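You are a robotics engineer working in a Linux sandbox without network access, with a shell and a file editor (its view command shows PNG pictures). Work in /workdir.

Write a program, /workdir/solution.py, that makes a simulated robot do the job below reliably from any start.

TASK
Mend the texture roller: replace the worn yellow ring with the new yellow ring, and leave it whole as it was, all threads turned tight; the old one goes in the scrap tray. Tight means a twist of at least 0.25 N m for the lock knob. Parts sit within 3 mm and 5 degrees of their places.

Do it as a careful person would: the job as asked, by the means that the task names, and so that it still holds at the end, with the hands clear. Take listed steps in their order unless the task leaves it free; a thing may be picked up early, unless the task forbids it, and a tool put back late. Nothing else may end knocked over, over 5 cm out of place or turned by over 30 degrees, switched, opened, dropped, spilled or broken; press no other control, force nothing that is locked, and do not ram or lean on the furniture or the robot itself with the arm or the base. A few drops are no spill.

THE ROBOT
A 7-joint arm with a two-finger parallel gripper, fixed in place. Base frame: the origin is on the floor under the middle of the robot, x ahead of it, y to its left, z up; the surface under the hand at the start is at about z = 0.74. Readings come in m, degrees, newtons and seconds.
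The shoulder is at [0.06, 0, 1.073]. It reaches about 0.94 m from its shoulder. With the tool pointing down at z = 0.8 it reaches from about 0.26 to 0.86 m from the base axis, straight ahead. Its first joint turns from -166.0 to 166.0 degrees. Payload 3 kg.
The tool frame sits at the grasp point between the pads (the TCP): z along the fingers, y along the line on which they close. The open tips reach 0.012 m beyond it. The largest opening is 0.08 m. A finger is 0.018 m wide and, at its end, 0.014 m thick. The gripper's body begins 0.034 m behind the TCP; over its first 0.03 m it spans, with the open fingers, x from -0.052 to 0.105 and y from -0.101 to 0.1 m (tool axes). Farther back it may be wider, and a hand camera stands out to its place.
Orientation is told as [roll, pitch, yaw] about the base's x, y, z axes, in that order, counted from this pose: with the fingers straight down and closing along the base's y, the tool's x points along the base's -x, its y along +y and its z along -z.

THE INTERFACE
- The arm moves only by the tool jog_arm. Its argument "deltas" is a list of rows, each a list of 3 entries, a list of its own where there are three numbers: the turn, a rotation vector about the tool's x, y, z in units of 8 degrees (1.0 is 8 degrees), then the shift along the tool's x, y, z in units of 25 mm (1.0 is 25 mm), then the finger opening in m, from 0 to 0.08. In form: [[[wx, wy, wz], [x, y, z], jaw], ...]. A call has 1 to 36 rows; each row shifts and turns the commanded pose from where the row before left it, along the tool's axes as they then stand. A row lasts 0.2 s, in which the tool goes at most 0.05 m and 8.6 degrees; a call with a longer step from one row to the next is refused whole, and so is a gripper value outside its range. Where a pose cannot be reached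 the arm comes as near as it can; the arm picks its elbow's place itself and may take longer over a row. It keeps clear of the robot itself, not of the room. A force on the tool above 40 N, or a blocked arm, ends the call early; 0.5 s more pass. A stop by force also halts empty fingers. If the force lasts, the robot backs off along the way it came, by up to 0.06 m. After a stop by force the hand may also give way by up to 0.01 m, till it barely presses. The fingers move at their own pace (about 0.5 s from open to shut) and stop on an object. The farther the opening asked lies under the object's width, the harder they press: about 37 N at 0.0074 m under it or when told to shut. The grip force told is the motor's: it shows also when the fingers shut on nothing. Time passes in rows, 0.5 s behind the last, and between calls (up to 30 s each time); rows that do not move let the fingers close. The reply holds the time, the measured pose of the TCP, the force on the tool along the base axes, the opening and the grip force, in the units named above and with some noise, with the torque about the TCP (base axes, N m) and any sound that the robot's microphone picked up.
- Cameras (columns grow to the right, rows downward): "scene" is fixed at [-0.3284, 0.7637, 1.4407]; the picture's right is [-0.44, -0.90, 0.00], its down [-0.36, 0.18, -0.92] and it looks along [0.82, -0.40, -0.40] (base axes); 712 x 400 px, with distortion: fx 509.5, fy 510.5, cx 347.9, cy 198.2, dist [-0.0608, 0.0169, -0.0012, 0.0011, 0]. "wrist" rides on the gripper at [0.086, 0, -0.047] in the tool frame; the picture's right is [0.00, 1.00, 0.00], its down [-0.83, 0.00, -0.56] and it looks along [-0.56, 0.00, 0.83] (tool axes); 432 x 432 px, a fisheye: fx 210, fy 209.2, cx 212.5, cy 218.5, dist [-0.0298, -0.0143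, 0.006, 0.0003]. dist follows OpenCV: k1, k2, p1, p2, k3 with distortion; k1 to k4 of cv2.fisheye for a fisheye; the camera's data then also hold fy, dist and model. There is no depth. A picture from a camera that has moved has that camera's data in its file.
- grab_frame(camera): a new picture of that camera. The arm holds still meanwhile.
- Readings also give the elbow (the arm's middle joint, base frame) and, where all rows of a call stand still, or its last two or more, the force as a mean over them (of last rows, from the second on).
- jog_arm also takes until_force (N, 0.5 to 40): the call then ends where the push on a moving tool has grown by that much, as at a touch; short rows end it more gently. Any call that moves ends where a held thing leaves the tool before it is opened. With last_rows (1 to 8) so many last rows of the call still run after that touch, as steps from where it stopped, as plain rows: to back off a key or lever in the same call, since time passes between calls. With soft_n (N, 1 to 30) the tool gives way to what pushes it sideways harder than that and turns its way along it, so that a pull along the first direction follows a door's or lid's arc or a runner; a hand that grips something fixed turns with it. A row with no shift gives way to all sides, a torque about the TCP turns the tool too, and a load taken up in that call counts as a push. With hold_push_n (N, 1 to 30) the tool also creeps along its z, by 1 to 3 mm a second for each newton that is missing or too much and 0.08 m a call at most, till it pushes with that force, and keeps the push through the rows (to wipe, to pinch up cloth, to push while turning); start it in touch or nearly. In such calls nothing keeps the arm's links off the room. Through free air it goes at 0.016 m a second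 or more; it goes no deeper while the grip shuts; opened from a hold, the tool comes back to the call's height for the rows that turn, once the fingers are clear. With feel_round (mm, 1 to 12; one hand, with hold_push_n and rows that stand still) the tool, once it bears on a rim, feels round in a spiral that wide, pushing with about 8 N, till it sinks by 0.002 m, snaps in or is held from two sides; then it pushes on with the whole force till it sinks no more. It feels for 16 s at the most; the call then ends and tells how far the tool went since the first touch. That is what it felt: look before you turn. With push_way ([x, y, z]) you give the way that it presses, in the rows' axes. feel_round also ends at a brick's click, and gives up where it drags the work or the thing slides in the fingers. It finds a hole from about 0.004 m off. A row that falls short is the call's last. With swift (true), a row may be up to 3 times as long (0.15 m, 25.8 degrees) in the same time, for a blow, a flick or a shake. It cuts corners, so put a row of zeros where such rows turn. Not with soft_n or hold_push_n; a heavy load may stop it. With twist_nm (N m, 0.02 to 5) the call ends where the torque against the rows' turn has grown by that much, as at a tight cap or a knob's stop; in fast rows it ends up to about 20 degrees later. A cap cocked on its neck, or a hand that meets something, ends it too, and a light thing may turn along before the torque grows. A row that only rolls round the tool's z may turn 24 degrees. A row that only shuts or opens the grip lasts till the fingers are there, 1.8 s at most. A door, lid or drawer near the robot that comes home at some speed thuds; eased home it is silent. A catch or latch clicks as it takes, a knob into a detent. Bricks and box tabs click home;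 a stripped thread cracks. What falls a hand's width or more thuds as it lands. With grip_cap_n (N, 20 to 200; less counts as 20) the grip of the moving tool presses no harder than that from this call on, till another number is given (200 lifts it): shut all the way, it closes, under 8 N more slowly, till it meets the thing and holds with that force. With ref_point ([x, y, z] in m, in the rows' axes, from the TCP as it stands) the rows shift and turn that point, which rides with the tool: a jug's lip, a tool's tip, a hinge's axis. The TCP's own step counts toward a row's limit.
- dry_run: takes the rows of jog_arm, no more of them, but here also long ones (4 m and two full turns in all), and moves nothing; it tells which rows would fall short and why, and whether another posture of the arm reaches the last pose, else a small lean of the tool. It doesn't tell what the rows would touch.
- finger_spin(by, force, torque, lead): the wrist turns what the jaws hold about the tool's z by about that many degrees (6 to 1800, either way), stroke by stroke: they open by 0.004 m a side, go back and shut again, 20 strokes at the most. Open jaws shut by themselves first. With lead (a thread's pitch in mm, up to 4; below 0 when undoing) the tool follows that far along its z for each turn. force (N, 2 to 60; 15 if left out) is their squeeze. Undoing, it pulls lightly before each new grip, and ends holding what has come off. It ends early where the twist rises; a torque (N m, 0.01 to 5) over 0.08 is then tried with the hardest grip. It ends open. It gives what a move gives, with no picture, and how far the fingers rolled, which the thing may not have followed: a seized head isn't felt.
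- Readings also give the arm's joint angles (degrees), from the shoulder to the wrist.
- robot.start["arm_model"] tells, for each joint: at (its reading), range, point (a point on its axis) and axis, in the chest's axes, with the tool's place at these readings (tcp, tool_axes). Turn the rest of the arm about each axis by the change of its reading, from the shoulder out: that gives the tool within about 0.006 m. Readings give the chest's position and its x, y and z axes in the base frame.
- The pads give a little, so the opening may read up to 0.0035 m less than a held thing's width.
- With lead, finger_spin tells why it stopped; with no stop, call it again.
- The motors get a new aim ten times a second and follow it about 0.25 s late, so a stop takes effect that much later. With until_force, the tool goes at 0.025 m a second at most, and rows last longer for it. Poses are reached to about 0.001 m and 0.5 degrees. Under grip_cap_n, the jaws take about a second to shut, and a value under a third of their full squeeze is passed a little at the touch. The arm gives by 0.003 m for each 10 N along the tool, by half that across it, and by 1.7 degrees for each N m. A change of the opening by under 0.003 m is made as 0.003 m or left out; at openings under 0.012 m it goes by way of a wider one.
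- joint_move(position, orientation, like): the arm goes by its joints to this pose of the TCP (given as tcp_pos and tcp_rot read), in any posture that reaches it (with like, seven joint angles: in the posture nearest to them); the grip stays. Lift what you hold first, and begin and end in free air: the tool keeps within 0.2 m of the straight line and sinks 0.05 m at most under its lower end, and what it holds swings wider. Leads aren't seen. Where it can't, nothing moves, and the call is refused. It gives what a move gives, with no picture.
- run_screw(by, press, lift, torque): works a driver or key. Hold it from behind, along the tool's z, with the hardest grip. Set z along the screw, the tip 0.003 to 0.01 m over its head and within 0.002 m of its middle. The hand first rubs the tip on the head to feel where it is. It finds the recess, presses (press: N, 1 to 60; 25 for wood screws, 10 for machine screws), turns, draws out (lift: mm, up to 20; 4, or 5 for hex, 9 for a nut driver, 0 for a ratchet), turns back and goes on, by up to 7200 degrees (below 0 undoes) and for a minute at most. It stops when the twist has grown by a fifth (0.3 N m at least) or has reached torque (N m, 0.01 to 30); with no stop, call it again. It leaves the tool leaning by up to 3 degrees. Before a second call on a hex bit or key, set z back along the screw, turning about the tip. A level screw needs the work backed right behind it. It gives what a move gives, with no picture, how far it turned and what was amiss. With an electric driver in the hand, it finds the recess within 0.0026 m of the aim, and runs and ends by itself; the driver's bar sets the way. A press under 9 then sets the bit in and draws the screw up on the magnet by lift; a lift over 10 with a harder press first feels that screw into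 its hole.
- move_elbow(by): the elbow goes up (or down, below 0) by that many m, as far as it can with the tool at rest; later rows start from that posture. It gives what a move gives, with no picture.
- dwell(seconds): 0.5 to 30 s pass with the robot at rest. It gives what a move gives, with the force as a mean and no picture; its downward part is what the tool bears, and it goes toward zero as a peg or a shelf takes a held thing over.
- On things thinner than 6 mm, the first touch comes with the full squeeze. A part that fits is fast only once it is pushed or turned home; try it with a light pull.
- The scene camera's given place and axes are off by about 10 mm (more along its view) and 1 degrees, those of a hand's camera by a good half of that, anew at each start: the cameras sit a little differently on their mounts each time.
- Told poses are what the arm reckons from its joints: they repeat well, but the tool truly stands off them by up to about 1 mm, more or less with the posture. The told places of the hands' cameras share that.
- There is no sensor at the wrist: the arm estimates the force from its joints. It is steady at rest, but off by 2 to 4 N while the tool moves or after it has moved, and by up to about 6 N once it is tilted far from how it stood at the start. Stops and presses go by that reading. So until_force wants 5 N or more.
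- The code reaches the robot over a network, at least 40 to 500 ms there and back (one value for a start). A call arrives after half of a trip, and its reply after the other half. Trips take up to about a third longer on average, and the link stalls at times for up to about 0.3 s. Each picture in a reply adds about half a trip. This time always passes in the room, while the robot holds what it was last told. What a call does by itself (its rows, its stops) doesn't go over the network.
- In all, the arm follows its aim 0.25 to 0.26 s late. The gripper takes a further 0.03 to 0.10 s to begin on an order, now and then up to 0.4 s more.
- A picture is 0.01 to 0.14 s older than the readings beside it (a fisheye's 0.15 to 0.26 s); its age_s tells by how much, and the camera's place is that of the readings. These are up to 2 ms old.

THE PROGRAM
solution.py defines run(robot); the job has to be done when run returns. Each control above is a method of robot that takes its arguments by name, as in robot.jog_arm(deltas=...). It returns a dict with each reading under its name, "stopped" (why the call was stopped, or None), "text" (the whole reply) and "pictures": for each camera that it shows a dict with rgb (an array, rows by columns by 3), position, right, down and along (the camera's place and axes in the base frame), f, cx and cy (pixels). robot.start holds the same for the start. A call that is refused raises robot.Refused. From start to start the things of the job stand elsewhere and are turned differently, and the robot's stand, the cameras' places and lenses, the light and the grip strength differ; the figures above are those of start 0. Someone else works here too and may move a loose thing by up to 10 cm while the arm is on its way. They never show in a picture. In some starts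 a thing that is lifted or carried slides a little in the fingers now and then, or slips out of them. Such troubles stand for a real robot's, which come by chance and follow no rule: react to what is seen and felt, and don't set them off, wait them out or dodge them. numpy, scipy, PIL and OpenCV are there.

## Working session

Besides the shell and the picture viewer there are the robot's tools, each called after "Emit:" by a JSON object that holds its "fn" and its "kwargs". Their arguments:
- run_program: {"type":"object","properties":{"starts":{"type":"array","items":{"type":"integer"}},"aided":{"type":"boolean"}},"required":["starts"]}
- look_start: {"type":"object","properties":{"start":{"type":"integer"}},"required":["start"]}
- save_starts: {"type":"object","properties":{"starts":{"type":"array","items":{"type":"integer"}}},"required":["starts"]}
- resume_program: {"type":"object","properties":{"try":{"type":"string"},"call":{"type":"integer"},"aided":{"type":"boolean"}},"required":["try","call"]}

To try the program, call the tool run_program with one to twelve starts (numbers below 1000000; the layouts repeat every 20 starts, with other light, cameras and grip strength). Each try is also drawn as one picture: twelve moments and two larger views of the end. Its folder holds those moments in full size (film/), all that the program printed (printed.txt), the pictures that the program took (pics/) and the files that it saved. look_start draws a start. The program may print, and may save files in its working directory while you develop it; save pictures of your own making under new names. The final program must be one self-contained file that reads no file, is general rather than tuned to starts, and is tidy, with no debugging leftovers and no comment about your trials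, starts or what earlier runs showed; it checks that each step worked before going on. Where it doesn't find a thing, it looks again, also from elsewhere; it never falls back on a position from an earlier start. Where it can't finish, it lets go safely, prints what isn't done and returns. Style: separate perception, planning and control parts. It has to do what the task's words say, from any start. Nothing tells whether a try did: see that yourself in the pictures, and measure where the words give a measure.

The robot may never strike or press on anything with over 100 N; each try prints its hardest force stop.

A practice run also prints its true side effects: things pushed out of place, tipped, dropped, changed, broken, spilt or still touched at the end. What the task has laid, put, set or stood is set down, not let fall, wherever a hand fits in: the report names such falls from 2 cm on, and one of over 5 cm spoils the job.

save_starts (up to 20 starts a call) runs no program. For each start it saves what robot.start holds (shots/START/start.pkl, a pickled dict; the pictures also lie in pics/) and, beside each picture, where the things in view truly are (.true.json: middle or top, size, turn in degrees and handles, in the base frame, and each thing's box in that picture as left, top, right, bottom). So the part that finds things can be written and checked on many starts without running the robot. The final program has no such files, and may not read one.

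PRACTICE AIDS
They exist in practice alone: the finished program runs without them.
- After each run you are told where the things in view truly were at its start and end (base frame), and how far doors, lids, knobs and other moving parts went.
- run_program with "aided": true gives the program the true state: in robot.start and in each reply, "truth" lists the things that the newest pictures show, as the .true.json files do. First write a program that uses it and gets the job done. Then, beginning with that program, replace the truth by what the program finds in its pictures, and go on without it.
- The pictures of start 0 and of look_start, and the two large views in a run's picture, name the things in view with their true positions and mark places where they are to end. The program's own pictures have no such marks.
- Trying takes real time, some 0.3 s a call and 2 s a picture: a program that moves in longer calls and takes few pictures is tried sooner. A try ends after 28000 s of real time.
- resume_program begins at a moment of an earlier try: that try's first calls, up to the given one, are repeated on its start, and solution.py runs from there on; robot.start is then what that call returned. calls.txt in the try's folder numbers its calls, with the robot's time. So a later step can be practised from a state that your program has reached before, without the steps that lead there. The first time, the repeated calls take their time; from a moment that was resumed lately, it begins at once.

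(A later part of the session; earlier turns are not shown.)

```bash
cd /workdir && cat src/c_calib.py src/d_find.py
```

```text
def landmarks(view):
    """Pixels and descriptors of the spots that stand out in a picture."""
    grey = np.log(view.rgb.mean(-1) + 10)
    grey = np.uint8(128 + 110 * np.tanh((grey - cv2.GaussianBlur(grey, (0, 0), 12)) / 0.35))
    mask = cv2.erode(np.uint8(view.clear), np.ones((7, 7), np.uint8))
    spots, marks = cv2.SIFT_create(1500, 3, 0.015).detectAndCompute(grey, mask)
    if len(spots) < 2:
        raise Trouble('the hand camera shows nothing')
    return np.array([s.pt for s in spots]) - 0.25, np.sqrt(marks / marks.sum(1, keepdims=True))


def triangulate(a, b, pixels_a, pixels_b):
    """Where the rays of two views meet, by how many pixels they miss, and how far off that is."""
    rays_a, rays_b, base = a.rays(pixels_a), b.rays(pixels_b), b.origin - a.origin
    normal = np.cross(rays_a, rays_b)
    square = (normal * normal).sum(-1) + 1e-12
    far_a, far_b = ((np.cross(base, rays) * normal).sum(-1) / square for rays in (rays_b, rays_a))
    miss = a.focal[0] * (normal @ base) / np.sqrt(square) / np.hypot(far_a, far_b)
    return a.origin + far_a[:, None] * rays_a, miss, np.minimum(far_a, far_b)


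def match_views(views):
    """For each pair of views, the pixels that show the same spots."""
    found, pairs = [landmarks(view) for view in views], []
    for (a, (spots_a, marks_a)), (b, (spots_b, marks_b)) in combinations(zip(views, found), 2):
        unlike = 1 - marks_a @ marks_b.T
        best, (first, second) = unlike.argmin(1), np.sort(unlike, 1)[:, :2].T
        sure = (unlike.argmin(0)[best] == np.arange(len(best))) & (first < 0.7 * second)
        pixels_a, pixels_b = spots_a[sure], spots_b[best[sure]]
        _, miss, far = triangulate(a, b, pixels_a, pixels_b)
        good = (np.abs(miss) < 9) & (far > 0.05) & (far < 0.8) & (apart(pixels_a, pixels_b) > 3)
        pairs.append((a, b, pixels_a[good], pixels_b[good]))
    return pairs


def fingertip_shift(views, mount):
    """How far the open fingertips show from where a mount puts them (camera axes), or None."""
    view = copy(views[-1])
    view.correct(mount)
    view.replace_picture(np.mean([each.rgb for each in views], 0))
    inner, outer = view.opening / 2 + 0.001, view.opening / 2 + 0.009
    corners = np.array([(.0094, inner, .0086), (.0094, outer, .0086), (.0094, outer, -.0055),
                        (-.0094, outer, -.0055), (-.0094, inner, -.0055)])
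    lines = [(a * [1, side, 1], b * [1, side, 1]) for side in (-1, 1)
             for a, b in zip(corners, corners[1:])]
    p, axes = view.tool
    points = p + np.vstack([np.linspace(a, b, 10)[1:-1] for a, b in lines]) @ axes.T
    tangents = np.repeat([unit(b - a) for a, b in lines], 8, 0) @ axes.T

    def score(rows, blur):
        return view.support(points + (rows @ view.told[1].T)[:, None], tangents,
                            np.ones(len(points)), blur)

    shift, support = climb(score, np.zeros(3), [0.002] * 3)
    return shift if support > 0.5 else None


def calibrate(views):
    """The error of the hand camera's mount, and the places of the spots seen in several views.

    The spots give the camera's turn; the fingertips, close by, pin down its place.
    """
    pairs = match_views(views)
    if sum(len(pair[2]) for pair in pairs) < 100:
        raise Trouble('the hand camera sees too little to be calibrated')

    def misses(mount):
        for view in views:
            view.correct(mount)
        return np.concatenate([triangulate(*pair)[1] for pair in pairs])

    def adjust(mount_of, guess):
        for scale in (2.0, 0.4):
            guess = least_squares(lambda x: misses(mount_of(x)), guess, loss='cauchy',
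                                  f_scale=scale, x_scale=0.003).x
        return mount_of(guess)

    mount = adjust(lambda x: x, np.zeros(6))
    shift = fingertip_shift(views, mount)
    if shift is not None:
        tips = (views[0].tool[0] - views[0].told[0]) @ views[0].told[1]
        seen = Rotation.from_rotvec(mount[3:]).inv().apply(tips + shift - mount[:3])
        mount = adjust(lambda x: np.r_[tips - Rotation.from_rotvec(x).apply(seen), x], mount[3:])
    sure = np.abs(misses(mount)) < 0.8
    return mount, np.vstack([triangulate(*pair)[0] for pair in pairs])[sure]


def find_card(spots, roller):
    """The box round the standing card that most of the raised spots lie on, or None."""
    spots = spots[(spots[:, 2] > TABLE + 0.02) & (apart(spots, roller) > 0.08)]
    if len(spots) < 30:
        return None
    trios = spots[np.random.default_rng(2).integers(len(spots), size=(400, 3))]
    normals = unit(np.cross(trios[:, 1] - trios[:, 0], trios[:, 2] - trios[:, 0]))
    near = np.abs(spots @ normals.T - (trios[:, 0] * normals).sum(1)) < 0.005
    on = spots[near[:, np.argmax(near.sum(0) * (np.abs(normals).sum(1) > 0.5))]]
    normal = np.linalg.svd(on - on.mean(0), full_matrices=False)[2][2]
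    if len(on) < 20 or abs(normal[2]) > 0.8:
        return None
    along = unit(np.cross(UP, normal))
    axes = np.stack([along, np.cross(normal, along), normal], 1)
    foot = on.mean(0) + axes[:, 1] * (TABLE - on[:, 2].mean()) / axes[2, 1]
    left, right = np.percentile((on - foot) @ along, [1, 99])
    half = max((right - left) / 2, CARD_WIDTH - (right - left) / 2) + 0.005
    return Block(foot + along * (left + right) / 2 + axes[:, 1] * CARD_HEIGHT / 2, axes,
                 np.array([half, CARD_HEIGHT / 2 + 0.01, 0.004]))


SURE = 0.3                      # the support from which an outline counts as seen


@dataclass
class Pose:
    """Where a part is: its middle and the direction of its bore."""
    centre: np.ndarray
    axis: np.ndarray

    @property
    def tilt(self):
        return np.degrees(np.arccos(min(1.0, abs(self.axis[2]))))


def circle(axes, toward, count):
    """Radial and tangent directions round axes, beginning on the side of `toward`."""
    side = unit(np.cross(axes, toward + [1e-7, 2e-7, 0]))[:, None]
    front = np.cross(side, axes[:, None])
    angle = (np.arange(count)[:, None] + 0.5) * 2 * np.pi / count
    return np.cos(angle) * front + np.sin(angle) * side, np.cos(angle) * side - np.sin(angle) * front


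def disc_support(view, kind, centres, axes, blur, count=48, lobe=None):
    """How well the outline of a part shows in a picture, for rows of poses.

    lobe gives for each pose the direction of one of the rim's lobes.
    """
    toward = view.origin - centres
    facing = axes * np.sign((toward * axes).sum(-1, keepdims=True) + 1e-12)
    radial, tangent = circle(facing, toward, count)
    rim, along = kind.rim * radial, tangent
    if lobe is not None:
        angle = kind.lobes * np.arctan2(-tangent @ lobe[..., None], radial @ lobe[..., None])
        rim = rim + 0.0014 * np.cos(angle) * radial
        along = tangent - 0.0014 * kind.lobes / kind.rim * np.sin(angle) * radial
    near, far = (centres[:, None] + side * kind.height / 2 * facing[:, None] for side in (1, -1))
    wall_shows = (radial * toward[:, None]).sum(-1) > kind.rim
    return view.support(
        np.concatenate([near + rim, near + kind.bore * radial[:, ::2], far + rim], 1),
        np.concatenate([along, tangent[:, ::2], along], 1),
        np.concatenate([np.where(wall_shows, 0.5, 1), np.ones((len(centres), count // 2)),
                        wall_shows], 1), blur)


def fit_disc(views, kind, pose, shift, rise=0.0, tilt=0.0):
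    """The pose near a given one that suits the pictures best, and its support."""
    sideways = circle(pose.axis[None], np.ones((1, 3)), 4)[0][0, :2]

    def axes_of(rows):
        return unit(pose.axis + rows[..., 3:5] @ sideways)

    def score(rows, blur):
        lobe = np.c_[np.cos(rows[:, 5]), np.sin(rows[:, 5])] @ sideways if kind.lobes else None
        return np.mean([disc_support(view, kind, rows[:, :3], axes_of(rows), blur, lobe=lobe)
                        for view in views], 0)

    turns = np.arange(3) * 2 * np.pi / 3 / kind.lobes if kind.lobes else [0]
    best, support = max((climb(score, np.r_[pose.centre, 0, 0, turn],
                               [shift, shift, rise, tilt, tilt, 0.1 * (kind.lobes > 0)])
                         for turn in turns), key=lambda fit: fit[1])
    return Pose(best[:3], axes_of(best)), support


def face_colours(view, kind, pose, radii):
    """The colours in sight on circles in the plane of a part's near face."""
    toward = (view.origin - pose.centre)[None]
    face = pose.centre + np.sign(toward @ pose.axis) * kind.height / 2 * pose.axis
    rgb, seen = view.sample(face + np.array(radii)[:, None, None] * circle(pose.axis[None], toward, 24)[0])
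    return rgb[seen]


def looks_like(view, kind, pose):
    """Whether the colours at a pose are those of a sort of part."""
    face = face_colours(view, kind, pose, kind.bore + np.array([0.35, 0.65]) * (kind.rim - kind.bore))
    around = face_colours(view, kind, pose, [kind.radius + 0.008])
    if len(face) < 20 or len(around) < 6:
        return False
    hues = {hue: likeness(face, hue).mean() for hue in HUES}
    if kind.colour in HUES:
        return hues[kind.colour] > 0.4 and hues[kind.colour] == max(hues.values())
    brightness = np.median(face.mean(-1)) / np.median(around.mean(-1))
    return max(hues.values()) < 0.3 and {'black': brightness < 0.85, 'pale': brightness > 0.9,
                                         'metal': True}[kind.colour]


def peaks(scores, least, spacing, count):
    """Indices of the highest local peaks of a 2-D array."""
    top = (scores == cv2.dilate(scores, np.ones((spacing, spacing)))) & (scores > least)
    return sorted(map(tuple, np.argwhere(top)), key=lambda index: -scores[index])[:count]


def find_lying(view, kind, centre, half):
    """Parts of a sort that lie flat within a square round a place: (pose, support), best first."""
    places = level_grid(centre, half, 0.003)
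    scores = np.array([disc_support(view, kind, row, np.tile(UP, (len(row), 1)), 1.5, 20)
                       for row in places], np.float32)
    fits = [fit_disc([view], kind, Pose(places[index], UP), 0.0015)
            for index in peaks(scores, 0.08, 9, 10)]
    return sorted(((pose, support) for pose, support in fits
                   if support > SURE and looks_like(view, kind, pose)), key=lambda fit: -fit[1])


def find_stud(view, axis):
    """The spindle's place, from the end of its stud, or None."""
    radial, tangent = circle(UP[None], np.ones((1, 3)), 32)

    def score(rows, blur):
        return view.support(rows[:, None] + STUD_FACE * radial, tangent, np.ones(32), blur)

    best, support = climb(score, at_height(axis, TABLE + STUD_TOP), [0.0012, 0.0012, 0])
    return at_height(best, TABLE) if support > 0.35 and apart(best, axis) < 0.004 else None


def fit_rectangle(views, centre, half, shift):
    """The middle, heading and support of a level rectangle that shows near a place."""
    spans = np.linspace(-0.8, 0.8, 14)
    flat = np.array([(side * half[0], s * half[1]) for side in (-1, 1) for s in spans]
                    + [(s * half[0], side * half[1]) for side in (-1, 1) for s in spans])
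    runs = np.repeat([90, 0], len(flat) // 2)

    def score(rows, blur):
        turn = rows[:, 3:]
        rim = rows[:, None, :3] + flat[:, :1] * level(turn) + flat[:, 1:] * level(turn + 90)
        return np.mean([view.support(rim, level(turn + runs), np.ones(len(flat)), blur)
                        for view in views], 0)

    best, support = max((climb(score, np.r_[centre, turn], [shift, shift, 0, 8])
                         for turn in range(0, 90 if half[0] == half[1] else 180, 30)),
                        key=lambda fit: fit[1])
    return best[:3], best[3], support


def find_plate(views, axis):
    """The boxes round the roller's base plate and its lugs; a round one if it is not seen."""
    _, heading, support = fit_rectangle(views, axis + PLATE_HEIGHT * UP, PLATE_HALF, 0.0005)
    if support < 0.17:
        return [Post(axis, LUGS_HALF[0], TABLE + PLATE_HEIGHT)]
    return [Block.standing(axis, heading, np.add(half, 0.0015), PLATE_HEIGHT)
            for half in (PLATE_HALF, LUGS_HALF)]


@dataclass
class Tray:
    centre: np.ndarray
    heading: float

    def walls(self):
        return [Block.standing(self.centre + (TRAY_HALF - 0.002) * level(turn), turn,
                               (0.003, TRAY_HALF), TRAY_HEIGHT)
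                for turn in self.heading + np.arange(0, 360, 90)]

    def holds(self, pose):
        inside = np.abs((pose.centre - self.centre) @ level(self.heading + np.array([0, 90])).T)
        return inside.max() < TRAY_HALF - 0.02 and pose.centre[2] < TABLE + TRAY_HEIGHT


def find_tray(views, centre, half):
    """The red tray within a square round a place, or None."""
    step = 0.004
    places = level_grid(at_height(centre, TABLE + TRAY_HEIGHT / 2), half + TRAY_HALF, step)
    samples = [view.sample(places) for view in views]
    red = sum(likeness(rgb, 'red') * seen for rgb, seen in samples) / np.maximum(
        sum(seen for _, seen in samples), 1)
    cover = cv2.blur(np.float32(red), (int(1.9 * TRAY_HALF / step) | 1,) * 2)
    index = np.unravel_index(np.argmax(cover), cover.shape)
    if cover[index] < 0.45:
        return None
    middle, heading, support = fit_rectangle(views, at_height(places[index], TABLE + TRAY_HEIGHT),
                                             (TRAY_HALF, TRAY_HALF), 0.005)
    return Tray(at_height(middle, TABLE), heading) if support > 0.2 else None


def bare_table(views, centre, half):
    """Places round the roller, with the room that the bare table leaves round each.

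    The table is the plain area that joins the roller's foot in most of the pictures.
    """
    step = 0.004
    places = level_grid(at_height(centre, TABLE), half, step)
    near = np.abs(apart(places, centre) - 0.12) < 0.03
    votes, voters = np.zeros((2,) + near.shape)
    for view in views:
        rgb, seen = view.sample(places)
        shade = cv2.GaussianBlur(np.log(np.abs(rgb) + 15), (0, 0), 0.8)
        slope = np.hypot(*np.gradient(shade, axis=(0, 1))).max(-1)
        count, areas = cv2.connectedComponents(np.uint8(seen & (slope < 0.045)), connectivity=4)
        sizes = np.bincount(areas[near], minlength=count)
        votes += (areas > 0) & (sizes[areas] > 0.1 * near.sum())
        voters += seen
    _, marks, sizes, _ = cv2.connectedComponentsWithStats(np.uint8((votes < 2) | (votes < 0.4 * voters)))
    bare = np.pad(np.uint8((marks == 0) | (sizes[marks, cv2.CC_STAT_AREA] < 8)), 1)
    return places, cv2.distanceTransform(bare, cv2.DIST_L2, 5)[1:-1, 1:-1] * step


@dataclass(eq=False)
class Part:
    name: str
    kind: Kind
    pose: Pose = None


class Bench:
    """What is known of the table and the things on it, kept up from the pictures."""

    def __init__(self, views, spots, roller):
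        knob, support = fit_disc([v for v in views if v.tool[1][2, 2] < -0.99 and apart(v.tool[0], roller) < 0.05],
                                 KNOB, Pose(at_height(roller, TABLE + SEATS[-1] - 0.01), UP), 0.003, 0.001)
        if support < 0.25:
            raise Trouble('the lock knob is not to be seen on the roller')
        self.axis = at_height(knob.centre, TABLE)
        card = find_card(spots, self.axis)
        self.fixed = find_plate(views, self.axis) + ([] if card is None else [card])
        self.places, self.room = bare_table(views, self.axis, 0.4)
        self.tray = find_tray(views, self.axis, 0.5)
        self.stack = [Part(name, kind) for name, kind in BUILD]
        self.new = Part('new yellow ring', YELLOW)
        self.loose = [self.new]
        for view in views[::-1]:
            if self.new.pose is None:
                self.find_flat(view, self.new, self.axis, 0.5)

    def seat(self, kind, index=None):
        """The pose of a part that sits on the spindle at a place in the stack (default: next)."""
        index = len(self.stack) if index is None else index
        return Pose(self.axis + (SEATS[index] + kind.height / 2) * UP, UP)

    def obstacles(self, but=None):
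        things = self.fixed + [Post(self.axis, SHAFT_RADIUS, TABLE + STUD_TOP)]
        for radius in {part.kind.radius for part in self.stack}:
            count = max(i + 1 for i, part in enumerate(self.stack) if part.kind.radius == radius)
            if but is not self.stack[count - 1]:
                things.append(Post(self.axis, radius, TABLE + SEATS[count]))
        things += [Post(part.pose.centre, part.kind.radius, 2 * part.pose.centre[2] - TABLE)
                   for part in self.loose if part.pose is not None and part is not but]
        return things + ([] if self.tray is None else self.tray.walls())

    def reserve(self, spot):
        """Keep a spot of the table from being chosen again."""
        self.room[apart(self.places, spot) < 0.015] = 0

    def in_sight(self, view, point, but=None):
        """Whether a picture shows a place from well above, with nothing known in the way."""
        toward = view.origin - point
        ray = point + np.linspace(0.03, np.linalg.norm(toward), 40)[:, None] * unit(toward)
        return bool(view.sample(point[None, None])[1].all() and unit(toward)[2] > 0.45
                    and all(thing.distance(ray).min() > 0.002 for thing in self.obstacles(but)))

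    def is_unclaimed(self, pose, part):
        """Whether a pose is clear of the roller and of all other known parts."""
        return apart(pose.centre, self.axis) > 0.04 and all(
            np.linalg.norm(pose.centre - other.pose.centre) > 0.015
            for other in self.loose if other is not part and other.pose is not None)

    def find_flat(self, view, part, centre, half):
        """Search a square of the table for a part that lies flat; return whether it is there."""
        for pose, _ in find_lying(view, part.kind, at_height(centre, TABLE + part.kind.height / 2), half):
            if self.is_unclaimed(pose, part) and self.in_sight(view, pose.centre, part):
                part.pose = pose
                return True
        return False

    def confirm(self, view, part):
        """Whether a picture shows a loose part where it is thought to be; if so, measure it anew."""
        pose, support = fit_disc([view], part.kind, part.pose, 0.002)
        if support < SURE or not looks_like(view, part.kind, pose):
            return False
        if unit(view.origin - pose.centre)[2] > 0.7:
            part.pose = pose
        return True

    def refresh(self, view, but=None):
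        """Follow the loose things that somebody has moved."""
        for part in self.loose:
            if (part is not but and part.pose is not None
                    and self.in_sight(view, part.pose.centre, part) and not self.confirm(view, part)):
                self.find_flat(view, part, part.pose.centre, 0.13)

    def is_on_top(self, view, part, index):
        """Whether a picture from above shows a part at a place in the stack."""
        pose, support = fit_disc([view], part.kind, self.seat(part.kind, index), 0.001, 0.001)
        return (support > 0.25 and looks_like(view, part.kind, pose)
                and np.linalg.norm(pose.centre - self.seat(part.kind, index).centre) < 0.005)
```

```bash
cd /workdir && cat src/e_plan.py src/f_choose.py src/g_arm.py
```

```text
# ======================================================================================
# Planning
# ======================================================================================

def chain(a, b, radius, count):
    """Balls (x, y, z, radius) in a row."""
    return np.c_[np.linspace(a, b, count), np.full(count, radius)]


def prism(outline, half_y, step):
    """Surface points (x, y, z, 0) of an x-z outline that is drawn out along y."""
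    outline = np.array(outline, float)
    rim = np.vstack([np.linspace(a, b, int(np.linalg.norm(b - a) / step) + 1, endpoint=False)
                     for a, b in zip(outline, np.roll(outline, -1, 0))])
    inner = (rim + rim.mean(0))[::2] / 2
    slices = np.linspace(-half_y, half_y, 2 * int(half_y / step) + 3)
    return np.array([(x, y, z, 0) for y in slices for x, z in rim]
                    + [(x, y, z, 0) for y in (-half_y, half_y) for x, z in inner])


# The arm's outline: the hand in tool axes, the wrist and forearm from the wrist's centre.
HAND = np.vstack([
    prism([(-.018, -.035), (.018, -.035), (.031, -.085), (.029, -.104), (-.029, -.104),
           (-.031, -.085)], .102, .017),
    prism([(-.052, -.042), (-.029, -.042), (-.029, -.085), (-.052, -.085)], .022, .022),
    prism([(.108, -.065), (.083, -.084), (.071, -.064), (.095, -.044)], .016, .017),
    chain((.03, 0, -.09), (.08, 0, -.072), .007, 5),
    chain((0, 0, -.125), (0, 0, -.16), .046, 2),
    chain((-.013, -.068, -.122), (.013, -.068, -.122), .024, 2),
    chain((0, .05, -.113), (0, .092, -.113), .018, 3)])
WRIST = np.vstack([chain((.088, 0, .03), (.088, 0, -.055), .048, 4),
                   chain((0, -.01, 0), (.044, -.01, 0), .05, 2)])
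FOREARM = np.vstack([chain((0, .03, 0), (0, .08, 0), .056, 3),
                     chain((0, .09, -.05), (0, .075, -.15), .037, 4),
                     chain((0, .045, -.18), (0, 0, -.23), .058, 2),
                     chain((0, 0, -.28), (0, 0, -.34), .065, 2)])
FINGER_BALLS = 6


class Kinematics:
    """The arm's model. Joint angles are in radians, one posture to a row."""

    def __init__(self, start):
        model, chest = start['arm_model'], np.array(start['chest position'])
        self.at, self.limits = np.radians(model['at']), np.radians(model['range'])
        self.points, self.axes = np.array(model['point']) + chest, unit(model['axis'])
        self.tcp = np.array(model['tcp']) + chest
        self.tool = Rotation.from_matrix(np.array(model['tool_axes']).T).as_matrix()
        self.shoulder = self.points[0]
        self.crosses = [np.cross(np.eye(3), axis) for axis in self.axes]

    def forward(self, q):
        """The tool's place and axes, and a point on and the direction of each joint's axis."""
        turn, shift = np.tile(np.eye(3), (len(q), 1, 1)), np.zeros((len(q), 3))
        points, axes = np.empty((2, len(q), 7, 3))
        for i, cross in enumerate(self.crosses):
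            points[:, i], axes[:, i] = turn @ self.points[i] + shift, turn @ self.axes[i]
            a = (q[:, i] - self.at[i])[:, None, None]
            turn = turn @ (np.eye(3) + np.sin(a) * cross + (1 - np.cos(a)) * (cross @ cross))
            shift = points[:, i] - turn @ self.points[i]
        return turn @ self.tcp + shift, turn @ self.tool, points, axes

    def solve(self, q, p, axes, rounds=50):
        """Postures near q with the tool at the given poses, and which of them get there."""
        q, p = np.array(q), np.broadcast_to(p, (len(q), 3))
        axes, todo = np.broadcast_to(axes, (len(q), 3, 3)), np.arange(len(q))
        for _ in range(rounds):
            at, has, points, directions = self.forward(q[todo])
            error = np.c_[p[todo] - at, turn_between(has, axes[todo])]
            off = np.linalg.norm(error, axis=1) > 1e-4
            slopes = np.concatenate([np.cross(directions, at[:, None] - points), directions], 2)[off]
            todo = todo[off]
            if not len(todo):
                break
            damped = np.swapaxes(slopes, 1, 2) @ slopes + 1e-5 * np.eye(6)
            step = (slopes @ np.linalg.solve(damped, error[off, :, None]))[..., 0]
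            step /= np.maximum(1, np.abs(step).max(1, keepdims=True) / 0.3)
            q[todo] = np.clip(q[todo] + step, *self.limits.T)
        return q, ~np.isin(np.arange(len(q)), todo)

    def follow(self, q, p, axes):
        """The postures that the arm takes from q on a straight way to a pose, or None."""
        at, has = self.forward(q[None])[:2]
        postures = [q[None]]
        for pose in straight_way((at[0], has[0]), (p, axes), 0.015, 4):
            posture, reached = self.solve(postures[-1], *pose, rounds=8)
            if not reached[0]:
                return None
            postures.append(posture)
        return np.vstack(postures)

    def seeds(self, p, axes, swing):
        """Rough postures for poses, with the elbow swung aside by an angle."""
        bearing = heading_of(p - self.shoulder)
        q = np.tile([0.0, 35, swing, 85, 0, 50, 0], (len(p), 1))
        q[:, 0] = bearing - 0.7 * swing
        q[:, 6] = wrap(bearing - heading_of(axes[..., 1]) + 135) - 45
        return np.clip(np.radians(q), *self.limits.T)

    def body(self, q, opening):
        """Centres and radii of the balls that outline the fingers, hand and forearm."""
        p, tool, points, axes = self.forward(q)
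        sixth = axes[:, 5]
        wrist = np.stack([np.cross(axes[:, 6], sixth), sixth, axes[:, 6]], 2)
        forearm = np.stack([np.cross(sixth, axes[:, 4]), sixth, axes[:, 4]], 2)
        fingers = np.vstack([chain((0, side * (opening / 2 + .008), .004),
                                   (0, side * (opening / 2 + .016), -.028), .01, FINGER_BALLS // 2)
                             for side in (-1, 1)])
        links = ((p, tool, fingers), (p, tool, HAND), (points[:, 5], wrist, WRIST),
                 (points[:, 5], forearm, FOREARM))
        return (np.concatenate([origin[:, None] + balls[:, :3] @ np.swapaxes(frame, 1, 2)
                                for origin, frame, balls in links], 1),
                np.concatenate([balls[:, 3] for _, _, balls in links]))


@dataclass
class Reach:
    """A planned pose of the tool, with the posture there and at the hover height over it."""
    p: np.ndarray
    heading: float
    lean: float
    joints: np.ndarray
    hover_joints: np.ndarray
    cost: float
    obstacles: list
    opening: float

    @property
    def hover(self):
        return at_height(self.p, max(self.p[2], HOVER))

    @property
    def axes(self):
        return hand_axes(self.heading, self.lean)


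HOVER = TABLE + 0.2             # a held part clears the whole roller at this height of the TCP
BERTH, LEAST_GAP = 0.035, 0.002


class Planner:
    """Chooses postures and ways that keep within the joints' ranges and clear of obstacles."""

    def __init__(self, kinematics):
        self.arm = kinematics
        self.random = np.random.default_rng(0)

    def strain(self, q, obstacles, opening):
        """What postures cost for being near limits and obstacles; over 100 is not allowed."""
        room = np.degrees(np.minimum(q - self.arm.limits[:, 0], self.arm.limits[:, 1] - q))
        room[:, 3] = np.minimum(room[:, 3], np.degrees(q[:, 3]) - 29)   # the stretched elbow
        cost = (np.clip(1 - room / 18, 0, None) ** 2).sum(1) + 100 * (room.min(1) < 2.5)
        centres, radii = self.arm.body(q, opening)
        cost += 100 * ((centres[..., 2] - radii)[:, FINGER_BALLS:].min(1) < TABLE + LEAST_GAP)
        for obstacle in obstacles:
            gap = (obstacle.distance(centres) - radii).min(1)
            cost += 2 * np.clip(1 - gap / BERTH, 0, None) ** 2 + 100 * (gap < LEAST_GAP)
        return cost

    def reach(self, joints, choices, place, wish, obstacles, opening, spread=None):
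        """The best reachable choice, or None.

        A choice is a row that begins with heading and lean; place(choices) gives the TCP for
        each and wish(choices) a cost. With spread, good choices are also varied by that much.
        """
        choices = np.array(choices, float)
        p, axes = place(choices), hand_axes(choices[:, 0], choices[:, 1])
        seeds = np.vstack([np.tile(joints, (len(p), 1))]
                          + [self.arm.seeds(p, axes, swing) for swing in (-45, 0, 45)])
        bounds = choices.min(0), choices.max(0)
        bounds[0][0], bounds[1][0] = -np.inf, np.inf
        choices, kept = np.tile(choices, (4, 1)), None
        for _ in range(1 if spread is None else 7):
            q, reached = self.arm.solve(seeds, place(choices), hand_axes(choices[:, 0], choices[:, 1]))
            q, choices = q[reached], choices[reached]
            if len(q):
                cost = (self.strain(q, obstacles, opening) + wish(choices)
                        + 0.15 * np.linalg.norm(q - joints, axis=1))
                rows = np.c_[cost, q, choices]
                kept = rows if kept is None else np.vstack([kept, rows])
                kept = kept[np.argsort(kept[:, 0])[:40]]
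            if kept is None:
                return None
            if spread is not None:
                parents = np.repeat(kept, 8, 0)
                seeds = parents[:, 1:8] + self.random.normal(0, 0.25, (len(parents), 7))
                choices = np.clip(parents[:, 8:] + self.random.normal(0, spread, parents[:, 8:].shape),
                                  *bounds)
        for row in kept[kept[:, 0] < 100]:
            p, q = place(row[None, 8:])[0], row[1:8]
            way = self.arm.follow(q, at_height(p, max(p[2], HOVER)), hand_axes(row[8], row[9]))
            if self.is_free(way, obstacles, opening):
                return Reach(p, row[8], row[9], q, way[-1], row[0], obstacles, opening)
        return None

    def is_free(self, way, obstacles, opening):
        return way is not None and self.strain(way, obstacles, opening).max() < 100

    def straight_is_good(self, joints, goal):
        """Whether going straight to the hover pose over a goal, and down, is free and easy."""
        obstacles, opening = goal.obstacles, goal.opening
        across = self.arm.follow(joints, goal.hover, goal.axes)
        down = None if across is None else self.arm.follow(across[-1], goal.p, goal.axes)
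        if down is None or not self.is_free(np.vstack([across, down])[1:], obstacles, opening):
            return False
        got, planned = self.strain(np.array([down[-1], goal.joints]), obstacles, opening)
        return got < planned + 0.15

    def swing(self, joints, goal):
        """Two postures, raised over the present one and a goal, between which the joints
        can turn freely; or None."""
        obstacles, opening = goal.obstacles, goal.opening
        ends = np.array([joints, goal.hover_joints])
        places, axes = self.arm.forward(ends)[:2]
        inward = unit((self.arm.shoulder - places) * [1, 1, 0])
        for rise in (0, 0.04, 0.08, 0.14, 0.22):
            for draw in (0, 0.7):
                ways = [self.arm.follow(*each) for each in
                        zip(ends, places + rise * (UP + draw * inward), axes)]
                if all(self.is_free(way if way is None else way[1:], obstacles, opening) for way in ways):
                    between = np.linspace(ways[0][-1], ways[1][-1], 40)
                    centres, radii = self.arm.body(between, opening)
                    lowest = (centres[..., 2] - radii).min(1)
                    gaps = np.min([(o.distance(centres) - radii).min(1) for o in obstacles]
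                                  + [lowest - TABLE - 0.05], 0)
                    if gaps.min() > 0.04:
                        return ways[0][-1], ways[1][-1]
        return None


LEAN = 46.0                     # leant this far, the hand reaches past the spindle to any ring
LEAN_RANGE = -20.0, 50.0        # the leans at which the hand can come down to the table
HEADINGS = np.arange(-180.0, 180, 15)


@dataclass
class Hold:
    """A part in the hand: its middle and bore in the tool's axes."""
    part: Part
    offset: np.ndarray
    axis: np.ndarray

    @classmethod
    def of(cls, part, pose, p, axes):
        return cls(part, (pose.centre - p) @ axes, pose.axis @ axes)

    def pose(self, p, axes):
        return Pose(p + axes @ self.offset, axes @ self.axis)

    @property
    def level_lean(self):
        """The hand's lean at which the part is level, within a quarter turn of the usual range."""
        return (np.degrees(np.arctan2(self.axis[0], -self.axis[2])) + 75) % 180 - 75

    def resting(self, spot, lean):
        """The part's middle when it touches the table over a spot, the hand leant that far."""
        tilt, kind = np.radians(abs(lean - self.level_lean)), self.part.kind
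        return at_height(spot, TABLE + kind.radius * np.sin(tilt) + kind.height / 2 * np.cos(tilt))


def opening_for(kind, spare=0.024):
    return min(0.08, 2 * kind.radius + spare)


def grip_point(kind, pose, heading, lean):
    """Where the TCP goes to take a part across its middle, clear of what the part lies on."""
    sine, cosine = np.sin(np.radians(lean)), np.cos(np.radians(lean))
    tips = 0.012 * cosine + 0.009 * np.abs(sine)
    p = pose.centre - 0.004 * np.asarray(sine)[..., None] * level(heading)
    if pose.tilt < 8:
        p[..., 2] += tips - kind.height / 2 + (0.004 if kind.height > 0.015 else 0.0015)
    else:
        p[..., 2] = np.maximum(p[..., 2] + 0.003 * cosine, TABLE + tips + 0.002)
    return p


def combine(*options):
    """All rows that take one entry from each of the options."""
    return np.array([np.hstack(row) for row in product(*options)])


class Tactics:
    """Chooses where and how parts are taken and set down."""

    def __init__(self, planner, bench):
        self.planner, self.bench = planner, bench

    def grip(self, joints, part, pose, leans, heading=None):
        """How to take a part with one of some leans, if possible toward a heading; or None."""
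        headings = HEADINGS if heading is None else heading + HEADINGS
        return self.planner.reach(
            joints, combine(headings, leans),
            lambda rows: grip_point(part.kind, pose, rows[:, 0], rows[:, 1]),
            lambda rows: 0 if heading is None else 0.3 * (np.abs(wrap(rows[:, 0] - heading)) > 1),
            self.bench.obstacles(part), opening_for(part.kind),
            spread=[5, 3] if len(leans) > 1 else None)

    def free_spots(self, part):
        """Places on the bare table, apart from all other things, where a part may be laid."""
        bench = self.bench
        spots, room = bench.places[::6, ::6].reshape(-1, 3), bench.room[::6, ::6].ravel()
        good = (room > 0.05) & (np.abs(apart(spots, bench.axis) - 0.2) < 0.08)
        for other in bench.loose:
            if other is not part and other.pose is not None:
                good &= apart(spots, other.pose.centre) > (0.12 if other is bench.new else 0.095)
        return spots[good & (apart(spots, bench.tray.centre) > 0.16)]

    def spot(self, joints, part, lean, heading):
        """A free place from which a part can be taken with a lean, and the heading for it."""
        spots = self.free_spots(part) + part.kind.height / 2 * UP
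        if not len(spots):
            return None
        goal = self.planner.reach(
            joints, combine(heading + np.array([0, -40, 40, -90, 90]), [lean], spots),
            lambda rows: grip_point(part.kind, Pose(rows[:, 2:], UP), rows[:, 0], rows[:, 1]),
            lambda rows: 2 * apart(rows[:, 2:], self.bench.axis) + 0.5 * (np.abs(rows[:, 0] - heading) > 1),
            self.bench.obstacles(part), opening_for(part.kind))
        return goal and (spots[np.argmin(apart(spots, goal.p))], goal.heading)

    def carry(self, joints, hold, centre, lean, heading, insist=0.5):
        """How to bring the held part's middle to a place with a lean, or None."""
        return self.planner.reach(
            joints, combine(heading + HEADINGS, [lean]),
            lambda rows: centre - hand_axes(rows[:, 0], rows[:, 1]) @ hold.offset,
            lambda rows: insist * (np.abs(rows[:, 0] - heading) > 1),
            self.bench.obstacles(), opening_for(hold.part.kind, 0.014))


# ======================================================================================
# Control
# ======================================================================================

class Dropped(Trouble):
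    """The held part has left the fingers."""


class Arm:
    """The robot's controls in terms of poses in the base frame."""

    def __init__(self, robot):
        self.robot, self.reading = robot, robot.start
        self.kinematics = Kinematics(robot.start)
        self.aim = self.p, self.axes    # the pose that the motors are told to hold
        self.jaw = min(self.width, 0.08)
        self.held_width = None
        self.camera_error = np.zeros(6)
        origin, axes = View(robot.start['pictures']['wrist']).told
        self.camera_on_tool = self.axes.T @ (origin - self.p), self.axes.T @ axes

    @property
    def p(self):
        return np.array(self.reading['tcp_pos'], float)

    @property
    def axes(self):
        return axes_from_reading(self.reading['tcp_rot'])

    @property
    def joints(self):
        return np.radians(self.reading['joint angles'])

    @property
    def width(self):
        return self.reading['width']

    def call(self, control, **arguments):
        """Use a control; return why it stopped early, if it did."""
        try:
            self.reading = getattr(self.robot, control)(**arguments)
        except self.robot.Refused as refusal:
            raise Trouble(f'{control} was refused: {refusal}') from None
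        stopped = self.reading['stopped']
        if stopped or np.linalg.norm(self.p - self.aim[0]) > 0.004:
            self.aim = self.p, self.axes
        if self.held_width is not None and (self.width < self.held_width - 0.008
                                            or 'left the tool' in (stopped or '')):
            self.held_width = None
            raise Dropped('the part has left the fingers')
        return stopped

    def jog(self, p, axes=None, step=0.03, **options):
        """Go straight to a pose; return why the move stopped early, if it did."""
        way = straight_way(self.aim, (p, self.aim[1] if axes is None else axes), step, 7)
        for first in range(0, len(way), 36):
            rows = []
            for pose in way[first:first + 36]:
                before, frame = self.aim
                rows.append([(np.degrees(turn_between(frame, pose[1])) @ frame / 8).tolist(),
                             ((pose[0] - before) @ frame / 0.025).tolist(), self.jaw])
                self.aim = pose
            stopped = self.call('jog_arm', deltas=rows, **options)
            if stopped:
                return stopped
        return None

    def go(self, p, axes=None, step=0.03):
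        """Go straight to a pose through free air."""
        if self.jog(p, axes, step) or np.linalg.norm(self.p - p) > 0.005:
            raise Trouble('the hand did not get to its place')

    def feel(self, p, step, force=6):
        """Go toward a place until the hand touches something; return whether it did."""
        return self.jog(p, step=step, until_force=force) is not None

    def settle(self, p, axes, within=0.0003):
        """Nudge the hand until it reads as being at a pose close by."""
        for _ in range(3):
            shift, turn = p - self.p, turn_between(self.axes, axes)
            if np.linalg.norm(shift) < within and np.degrees(np.linalg.norm(turn)) < 0.4:
                return
            self.jog(self.aim[0] + shift, Rotation.from_rotvec(turn).as_matrix() @ self.aim[1])

    def swing_to(self, joints):
        """Go by the joints to a posture."""
        p, axes = (each[0] for each in self.kinematics.forward(joints[None])[:2])
        self.aim = p, axes
        stopped = self.call('joint_move', position=p.tolist(), like=np.degrees(joints).tolist(),
                            orientation=reading_from_axes(axes).tolist())
        if stopped or np.linalg.norm(self.p - p) > 0.005:
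            raise Trouble('the arm did not get to its posture')

    def set_jaw(self, opening, **options):
        self.jaw, self.held_width = opening, None
        self.call('jog_arm', deltas=[[[0, 0, 0], [0, 0, 0], opening]], **options)

    def picture(self, camera='wrist'):
        self.call('dwell', seconds=0.5)
        return self.view_of(self.robot.grab_frame(camera=camera), camera)

    def view_of(self, reply, camera):
        if camera != 'wrist':
            return View(reply['pictures'][camera])
        view = View(reply['pictures'][camera], self.camera_on_tool, self.width)
        view.correct(self.camera_error)
        view.mask_hand()
        return view
```

```bash
cd /workdir && cat src/h_job.py
```

```text
LOOK = 0.06                     # the hand takes its last look from this far over its goal
TIGHT_NM = 0.5

# The round of looks over the roller: turn from its bearing, lean, way back and height.
SURVEY = ((-180, 0, 0.12, 0.36), (-270, 0, 0, 0.23), (-180, 0, 0, 0.23), (-90, 0, 0, 0.23),
          (0, 0, 0, 0.23), (-20, 46, 0, 0.21), (-10, 35, 0.05, 0.36))


def need(thing, missing):
    if thing is None:
        raise Trouble(missing)
    return thing


class Job:
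    """Takes, over and over, the step that the state of the bench calls for."""

    def __init__(self, robot):
        self.arm = Arm(robot)
        self.planner = Planner(self.arm.kinematics)
        self.bench = self.tactics = self.hold = self.heading = self.worn = self.wanted = None
        self.tight = False

    # ---- getting about ------------------------------------------------------------------

    def rise(self):
        if self.arm.p[2] < HOVER - 0.005:
            self.arm.go(at_height(self.arm.aim[0], HOVER))

    def travel(self, goal, aside=0.0):
        """Bring the hand to the hover pose over a goal."""
        arm = self.arm
        self.rise()
        if not self.planner.straight_is_good(arm.joints, goal):
            first, second = need(self.planner.swing(arm.joints, goal), 'there is no free way')
            p, axes = arm.kinematics.forward(first[None])[:2]
            if np.linalg.norm(p[0] - arm.p) > 0.005:
                arm.go(p[0], axes[0])
            arm.swing_to(second)
        arm.go(goal.hover + aside, goal.axes)

    def look_from(self, p, heading, lean, obstacles):
        goal = self.planner.reach(
            self.arm.joints, combine(heading + HEADINGS, [lean]), lambda rows: np.tile(p, (len(rows), 1)),
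            lambda rows: 0.03 * np.abs(rows[:, 0] - heading), obstacles, 0.08)
        self.travel(need(goal, 'a place to look from is out of reach'))
        return self.arm.picture()

    def check_way_down(self, p, goal, but=None):
        way = self.arm.kinematics.follow(self.arm.joints, p, goal.axes)
        if not self.planner.is_free(way, self.bench.obstacles(but), goal.opening):
            raise Trouble('the way down is not free')

    # ---- looking ------------------------------------------------------------------------

    def glimpses(self):
        """The start's pictures, then new ones from round the robot."""
        yield from (self.arm.view_of(self.arm.robot.start, camera) for camera in ('wrist', 'scene'))
        for bearing in (0, 55, 110, -55, -110):
            yield self.look_from(0.42 * level(bearing) + (TABLE + 0.42) * UP, bearing - 180, 0, [])
            yield self.arm.picture('scene')

    def survey(self):
        """Find the roller, look at it from all round, and learn the camera and the bench."""
        arm = self.arm
        arm.jaw, arm.camera_error = 0.08, np.zeros(6)
        sightings = (find_roller(view, np.zeros(3), 1.0, 0.005) for view in self.glimpses())
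        roller = need(next((s for s in sightings if s is not None), None), 'the roller is not found')
        views = []
        for turn, lean, back, height in SURVEY:
            bearing = heading_of(roller - arm.kinematics.shoulder)
            views.append(self.look_from(roller - back * level(bearing) + height * UP, bearing + turn,
                                        lean, [Post(roller, 0.04, TABLE + SEATS[-1] + 0.005)]))
            if len(views) == 1:
                roller = need(find_roller(views[0], roller, 0.2, 0.002), 'the roller is not found')
        arm.camera_error, spots = calibrate(views)
        for view in views:
            view.mask_hand()
        self.bench = bench = Bench(views, spots, need(find_roller(views[0], roller, 0.05, 0.001),
                                                      'the roller is not found'))
        self.tactics = Tactics(self.planner, bench)
        self.worn = next(part for part in bench.stack if part.kind == YELLOW)
        self.wanted = [bench.new if part is self.worn else part for part in bench.stack]

    def vantages(self, centre):
        """Pictures from over a place, then from round the roller."""
        bench, shoulder = self.bench, self.arm.kinematics.shoulder
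        bearing = heading_of(bench.axis - shoulder)
        places = [centre] + [bench.axis + 0.2 * level(bearing + turn) for turn in (180, -90, 90)]
        for place in places:
            out = (place - shoulder) * [1, 1, 0]
            place = shoulder + unit(out) * np.clip(np.linalg.norm(out), 0.45, 0.75)
            for turn in (-80, 0):
                yield self.look_from(at_height(place, TABLE + 0.28), heading_of(out) + turn, 35,
                                     bench.obstacles())

    def search(self, part):
        """Find a part whose place is not known."""
        bench, last = self.bench, self.arm.p
        self.arm.set_jaw(0.08)
        for view in self.vantages(last):
            if bench.is_on_top(view, part, len(bench.stack)):
                bench.loose.remove(part)
                bench.stack.append(part)
                return
            bench.refresh(view)
            if bench.find_flat(view, part, view.origin, 0.4):
                return
        raise Trouble(f'the {part.name} is not found')

    def search_tray(self):
        for view in self.vantages(self.bench.axis):
            self.bench.tray = find_tray([view], view.origin, 0.4)
            if self.bench.tray is not None:
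                return
        raise Trouble('the scrap tray is not found')

    def look_at_hold(self):
        """Take a picture and measure how the held part sits in the fingers."""
        view, hold = self.arm.picture(), self.hold
        kind = hold.part.kind
        pose, support = fit_disc([view], kind, hold.pose(*view.tool), 0.002, 0.002)
        tilted, better = fit_disc([view], kind, pose, 0.002, 0.002, 0.12)
        if better > support + 0.05:
            pose, support = tilted, better
        if support > 0.25:
            self.hold = Hold.of(hold.part, pose, *view.tool)
        return view

    # ---- taking and setting down --------------------------------------------------------

    def grasp(self, part, pose, p, axes):
        """Come down round a part and close the fingers on it."""
        arm = self.arm
        if arm.feel(p, 0.004):
            if arm.p[2] > p[2] + 0.003:
                raise Trouble(f'the hand met something over the {part.name}')
            p = at_height(p, arm.p[2] + 0.0015)
        for lift in (0, 0.002):
            arm.settle(p + lift * UP, axes, 0.0006)
            arm.set_jaw(0.0, grip_cap_n=40)
            if -0.005 < arm.width - 2 * part.kind.radius < 0.002:
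                return self.have(part, pose)
            arm.set_jaw(opening_for(part.kind))
        raise Trouble(f'the fingers did not close on the {part.name}')

    def have(self, part, pose):
        self.arm.held_width = self.arm.width
        self.hold = Hold.of(part, pose, self.arm.p, self.arm.axes)
        (self.bench.stack if part in self.bench.stack else self.bench.loose).remove(part)

    def take(self, part, goal):
        """Pick up a loose part; return False if it has been moved meanwhile."""
        arm, bench, expected = self.arm, self.bench, part.pose
        arm.jaw = goal.opening
        self.travel(goal)
        arm.go(goal.p + LOOK * UP)
        view = arm.picture()
        if not (bench.confirm(view, part) or bench.find_flat(view, part, expected.centre, 0.15)):
            part.pose = None
            return False
        bench.refresh(view, part)
        if apart(part.pose.centre, expected.centre) > 0.012:
            return False
        p = goal.p + part.pose.centre - expected.centre
        self.check_way_down(p, goal, part)
        self.grasp(part, part.pose, p, goal.axes)
        self.rise()
        return True

    def draw_off(self):
        """Lift the held part straight off the spindle."""
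        arm = self.arm
        for _ in range(4):
            foot = self.hold.pose(arm.p, arm.axes).centre[2] - self.hold.part.kind.height / 2
            if not arm.feel(arm.aim[0] + max(TABLE + STUD_TOP + 0.005 - foot, 0.001) * UP, 0.005, 15):
                return self.rise()
        raise Trouble(f'the {self.hold.part.name} does not come off the spindle')

    def set_down(self, p):
        """Lower the held part until it rests, with the TCP at about p, and let go."""
        arm, part = self.arm, self.hold.part
        rests = arm.feel(p + 0.004 * UP, 0.005) or arm.feel(p - 0.005 * UP, 0.001)
        if not rests or arm.p[2] > p[2] + 0.006:
            raise Trouble(f'the {part.name} did not come to rest at the expected height')
        self.let_go()

    def let_go(self):
        self.arm.set_jaw(opening_for(self.hold.part.kind, 0.014))
        self.hold = None

    def lay(self, spot=None, heading=None):
        """Lay the held part flat on a free spot of the table."""
        arm, bench, part = self.arm, self.bench, self.hold.part
        if spot is None:
            spot, heading = self.spot_for(part, arm.joints, heading_of(arm.axes[:, 1]) + 90)
        lean = np.clip(self.hold.level_lean, *LEAN_RANGE)
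        goal = need(self.tactics.carry(arm.joints, self.hold, self.hold.resting(spot, lean), lean, heading),
                    f'there is no way to lay the {part.name} down')
        self.travel(goal)
        arm.go(goal.p + LOOK * UP)
        bench.refresh(self.look_at_hold())
        bench.reserve(spot)
        if any(thing.distance(spot) < part.kind.radius + 0.02 for thing in bench.obstacles()):
            raise Trouble(f'the spot for the {part.name} is taken')
        p = self.hold.resting(spot, lean) - goal.axes @ self.hold.offset
        self.check_way_down(at_height(p, max(p[2], goal.p[2])), goal)
        self.set_down(p)
        part.pose = Pose(spot, UP)
        bench.loose.append(part)

    def lean_for(self, part):
        """The lean with which a part is brought to its place."""
        return 0.0 if part.kind == KNOB or part is self.worn else LEAN

    def spot_for(self, part, joints, heading):
        return need(self.tactics.spot(joints, part, self.lean_for(part), heading),
                    f'there is no room for the {part.name}')

    def fetch(self, part, heading):
        """Take a loose part as its place needs it, or else lay it where that can be done.

        Returns whether the part is now in the hand.
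        """
        goal = self.tactics.grip(self.arm.joints, part, part.pose, [self.lean_for(part)], heading)
        if goal is not None and goal.cost < 1.5:
            return self.take(part, goal)
        goal = self.tactics.grip(self.arm.joints, part, part.pose, np.arange(0, 51, 10))
        if self.take(part, need(goal, f'the {part.name} is out of reach')):
            self.lay()
        return False

    # ---- the steps of the job -----------------------------------------------------------

    def take_off(self):
        """Take the top part off the spindle and lay it on the table."""
        arm, bench = self.arm, self.bench
        part, index = bench.stack[-1], len(bench.stack) - 1
        pose = bench.seat(part.kind, index)
        goal = need(self.tactics.grip(arm.joints, part, pose, [LEAN], self.heading),
                    f'the {part.name} is out of reach')
        self.heading, arm.jaw = goal.heading, goal.opening
        self.travel(goal)
        view = arm.picture()
        bench.refresh(view)
        if not bench.is_on_top(view, part, index):
            raise Trouble(f'the {part.name} is not on top of the roller')
        spot, heading = self.spot_for(part, arm.joints, goal.heading)
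        stud = find_stud(view, bench.axis)
        shift = np.zeros(3) if stud is None else stud - bench.axis
        arm.go(at_height(goal.p + shift, max(goal.p[2] + 0.01, TABLE + STUD_TOP + 0.005)))
        self.grasp(part, Pose(pose.centre + shift, UP), goal.p + shift, goal.axes)
        self.draw_off()
        self.lay(spot, heading)

    def over_knob(self, height):
        """Bring the open fingers down round the knob, the tool along the spindle."""
        arm, bench = self.arm, self.bench
        p = bench.axis + height * UP
        if apart(arm.p, p) > 0.006 or arm.axes[2, 2] > -0.99:
            goal = self.tactics.grip(arm.joints, self.wanted[-1], bench.seat(KNOB, len(BUILD) - 1), [0])
            arm.jaw = opening_for(KNOB)
            self.travel(need(goal, 'the lock knob is out of reach'))
        elif arm.width < 0.045:
            arm.set_jaw(opening_for(KNOB, 0.014))
        upright = hand_axes(heading_of(arm.axes[:, 0]), 0.0)
        if arm.jog(p, upright, 0.004, until_force=8):
            raise Trouble('the hand met something at the lock knob')
        arm.settle(p, upright)

    def spin(self, turns, **options):
        stopped = self.arm.call('finger_spin', by=360 * turns, lead=np.sign(turns) * PITCH_MM,
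                                force=25, **options)
        self.arm.aim, self.arm.jaw = (self.arm.p, self.arm.axes), min(self.arm.width, 0.08)
        return stopped or ''

    def unscrew(self):
        """Spin the knob off its stud and lay it on the table."""
        arm, knob = self.arm, self.bench.stack[-1]
        self.over_knob(SEATS[-2] + 0.015)
        for _ in range(8):
            if 'come off' in self.spin(-2.5, torque=1.0):
                break
            self.over_knob(min(arm.p[2] - TABLE, SEATS[-2] + 0.024))
        else:
            raise Trouble('the lock knob does not come off')
        arm.set_jaw(0.0, grip_cap_n=40)
        if abs(arm.width - 2 * KNOB.radius) > 0.005:
            raise Trouble('the lock knob is not in the fingers')
        self.have(knob, Pose(arm.p + 0.005 * arm.axes[:, 2], UP))
        self.draw_off()
        self.lay()

    def scrap(self):
        """Set the worn ring down in the tray."""
        arm, bench, part = self.arm, self.bench, self.worn
        if not self.fetch(part, None):
            return
        for _ in range(3):
            tray = bench.tray
            centre = tray.centre + (TRAY_FLOOR + part.kind.height / 2) * UP
            goal = need(self.tactics.carry(arm.joints, self.hold, centre, 0.0, tray.heading + 45, 0),
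                        'the scrap tray is out of reach')
            self.travel(goal)
            bench.tray = need(find_tray([self.look_at_hold()], tray.centre, 0.13),
                              'the scrap tray is not where it was')
            if apart(bench.tray.centre, tray.centre) < 0.012 and abs(
                    (bench.tray.heading - tray.heading + 45) % 90 - 45) < 8:
                centre = at_height(bench.tray.centre, centre[2])
                p = centre - goal.axes @ self.hold.offset
                arm.go(p + 0.045 * UP)
                self.set_down(p)
                part.pose = Pose(centre, UP)
                bench.loose.append(part)
                return

    def feel_round(self, width_mm, push):
        """Press the held part down and feel round for the way in."""
        arm = self.arm
        arm.call('jog_arm', deltas=[[[0, 0, 0], [0, 0, 0], arm.jaw]] * 4, feel_round=width_mm,
                 hold_push_n=push, push_way=(-UP @ arm.axes).tolist())
        arm.aim = arm.p, arm.axes

    def put_on(self):
        """Thread the next part on the spindle, down to its seat."""
        arm, bench = self.arm, self.bench
        part = self.wanted[len(bench.stack)]
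        if not self.fetch(part, self.heading):
            return
        seat = bench.seat(part.kind).centre
        goal = need(self.tactics.carry(arm.joints, self.hold, seat, LEAN, self.heading),
                    'the spindle is out of reach')
        self.travel(goal, -0.045 * level(goal.heading))
        view = self.look_at_hold()
        if self.hold.pose(*view.tool).tilt > 4:
            raise Trouble(f'the {part.name} sits askew in the fingers')
        stud = find_stud(view, bench.axis)
        p = at_height(bench.axis if stud is None else stud, seat[2]) - goal.axes @ self.hold.offset
        over = p + (STUD_TOP + 0.004 - SEATS[len(bench.stack)]) * UP
        arm.go(at_height(over, max(over[2], arm.p[2])))
        arm.go(over)
        arm.settle(over, goal.axes)
        for _ in range(3):
            touched = arm.feel(at_height(arm.aim[0], p[2] - 0.004), 0.002)
            if touched and arm.p[2] < p[2] + 0.003:
                self.let_go()
                bench.stack.append(part)
                return
            if not touched:
                break
            self.feel_round(4, 8)
        self.draw_off()
        raise Trouble(f'the {part.name} did not go down to its seat')

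    def start_knob(self):
        """Set the knob on the stud."""
        arm, bench, knob = self.arm, self.bench, self.wanted[-1]
        if not self.fetch(knob, None):
            return
        on_top = bench.axis + (STUD_TOP + KNOB.height / 2) * UP
        goal = need(self.tactics.carry(arm.joints, self.hold, on_top, 0.0, heading_of(arm.axes[:, 0])),
                    'the spindle is out of reach')
        self.travel(goal)
        self.look_at_hold()
        p = on_top - goal.axes @ self.hold.offset
        arm.go(p + 0.004 * UP)
        arm.settle(p + 0.004 * UP, goal.axes)
        if not arm.feel(arm.aim[0] - 0.011 * UP, 0.001):
            raise Trouble('the lock knob did not meet the stud')
        if arm.p[2] > p[2] - 0.002:
            self.feel_round(4, 8)
        self.hold = arm.held_width = None
        bench.stack.append(knob)
        self.spin(1.5, torque=TIGHT_NM)

    def tighten(self):
        """Spin the knob down until it is tight."""
        for _ in range(6):
            self.over_knob(SEATS[-2] + 0.019)
            if self.spin(2.5, torque=TIGHT_NM):
                self.tight = True
                return
        raise Trouble('the lock knob does not get tight')

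    def next_step(self):
        """The step that comes next and a word on it; None when the job is done."""
        bench = self.bench
        if bench is None:
            return 'look at the bench', self.survey
        if self.hold is not None:
            return f'lay the {self.hold.part.name} down', self.lay
        for part in bench.loose:
            if part.pose is None:
                return f'look for the {part.name}', lambda: self.search(part)
        if bench.tray is None:
            return 'look for the scrap tray', self.search_tray
        if bench.stack != self.wanted[:len(bench.stack)]:
            top = bench.stack[-1]
            return f'take off the {top.name}', self.unscrew if top.kind == KNOB else self.take_off
        if not bench.tray.holds(self.worn.pose):
            return 'put the worn yellow ring in the scrap tray', self.scrap
        if bench.stack != self.wanted:
            part = self.wanted[len(bench.stack)]
            return f'put on the {part.name}', self.start_knob if part.kind == KNOB else self.put_on
        if not self.tight:
            return 'turn the lock knob tight', self.tighten
        return None

    def recover(self, trouble):
        """Get the hand clear after a step that did not work."""
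        if isinstance(trouble, Dropped):
            part = self.hold.part
            self.hold, part.pose = None, None
            self.bench.loose.append(part)
        if self.hold is None:
            self.arm.set_jaw(min(0.08, self.arm.width + 0.02) if not isinstance(trouble, Dropped) else 0.07)
        self.rise()

    def work(self):
        troubles = 0
        for _ in range(80):
            step = self.next_step()
            if step is None or troubles > 8:
                break
            print(step[0])
            try:
                step[1]()
            except Trouble as trouble:
                print(f'  trouble: {trouble}')
                troubles += 1
                self.recover(trouble)
        self.rise()
        self.arm.go(self.arm.aim[0] + 0.05 * UP)
        print('done' if step is None else f'not done: {step[0]}')


def run(robot):
    Job(robot).work()
```

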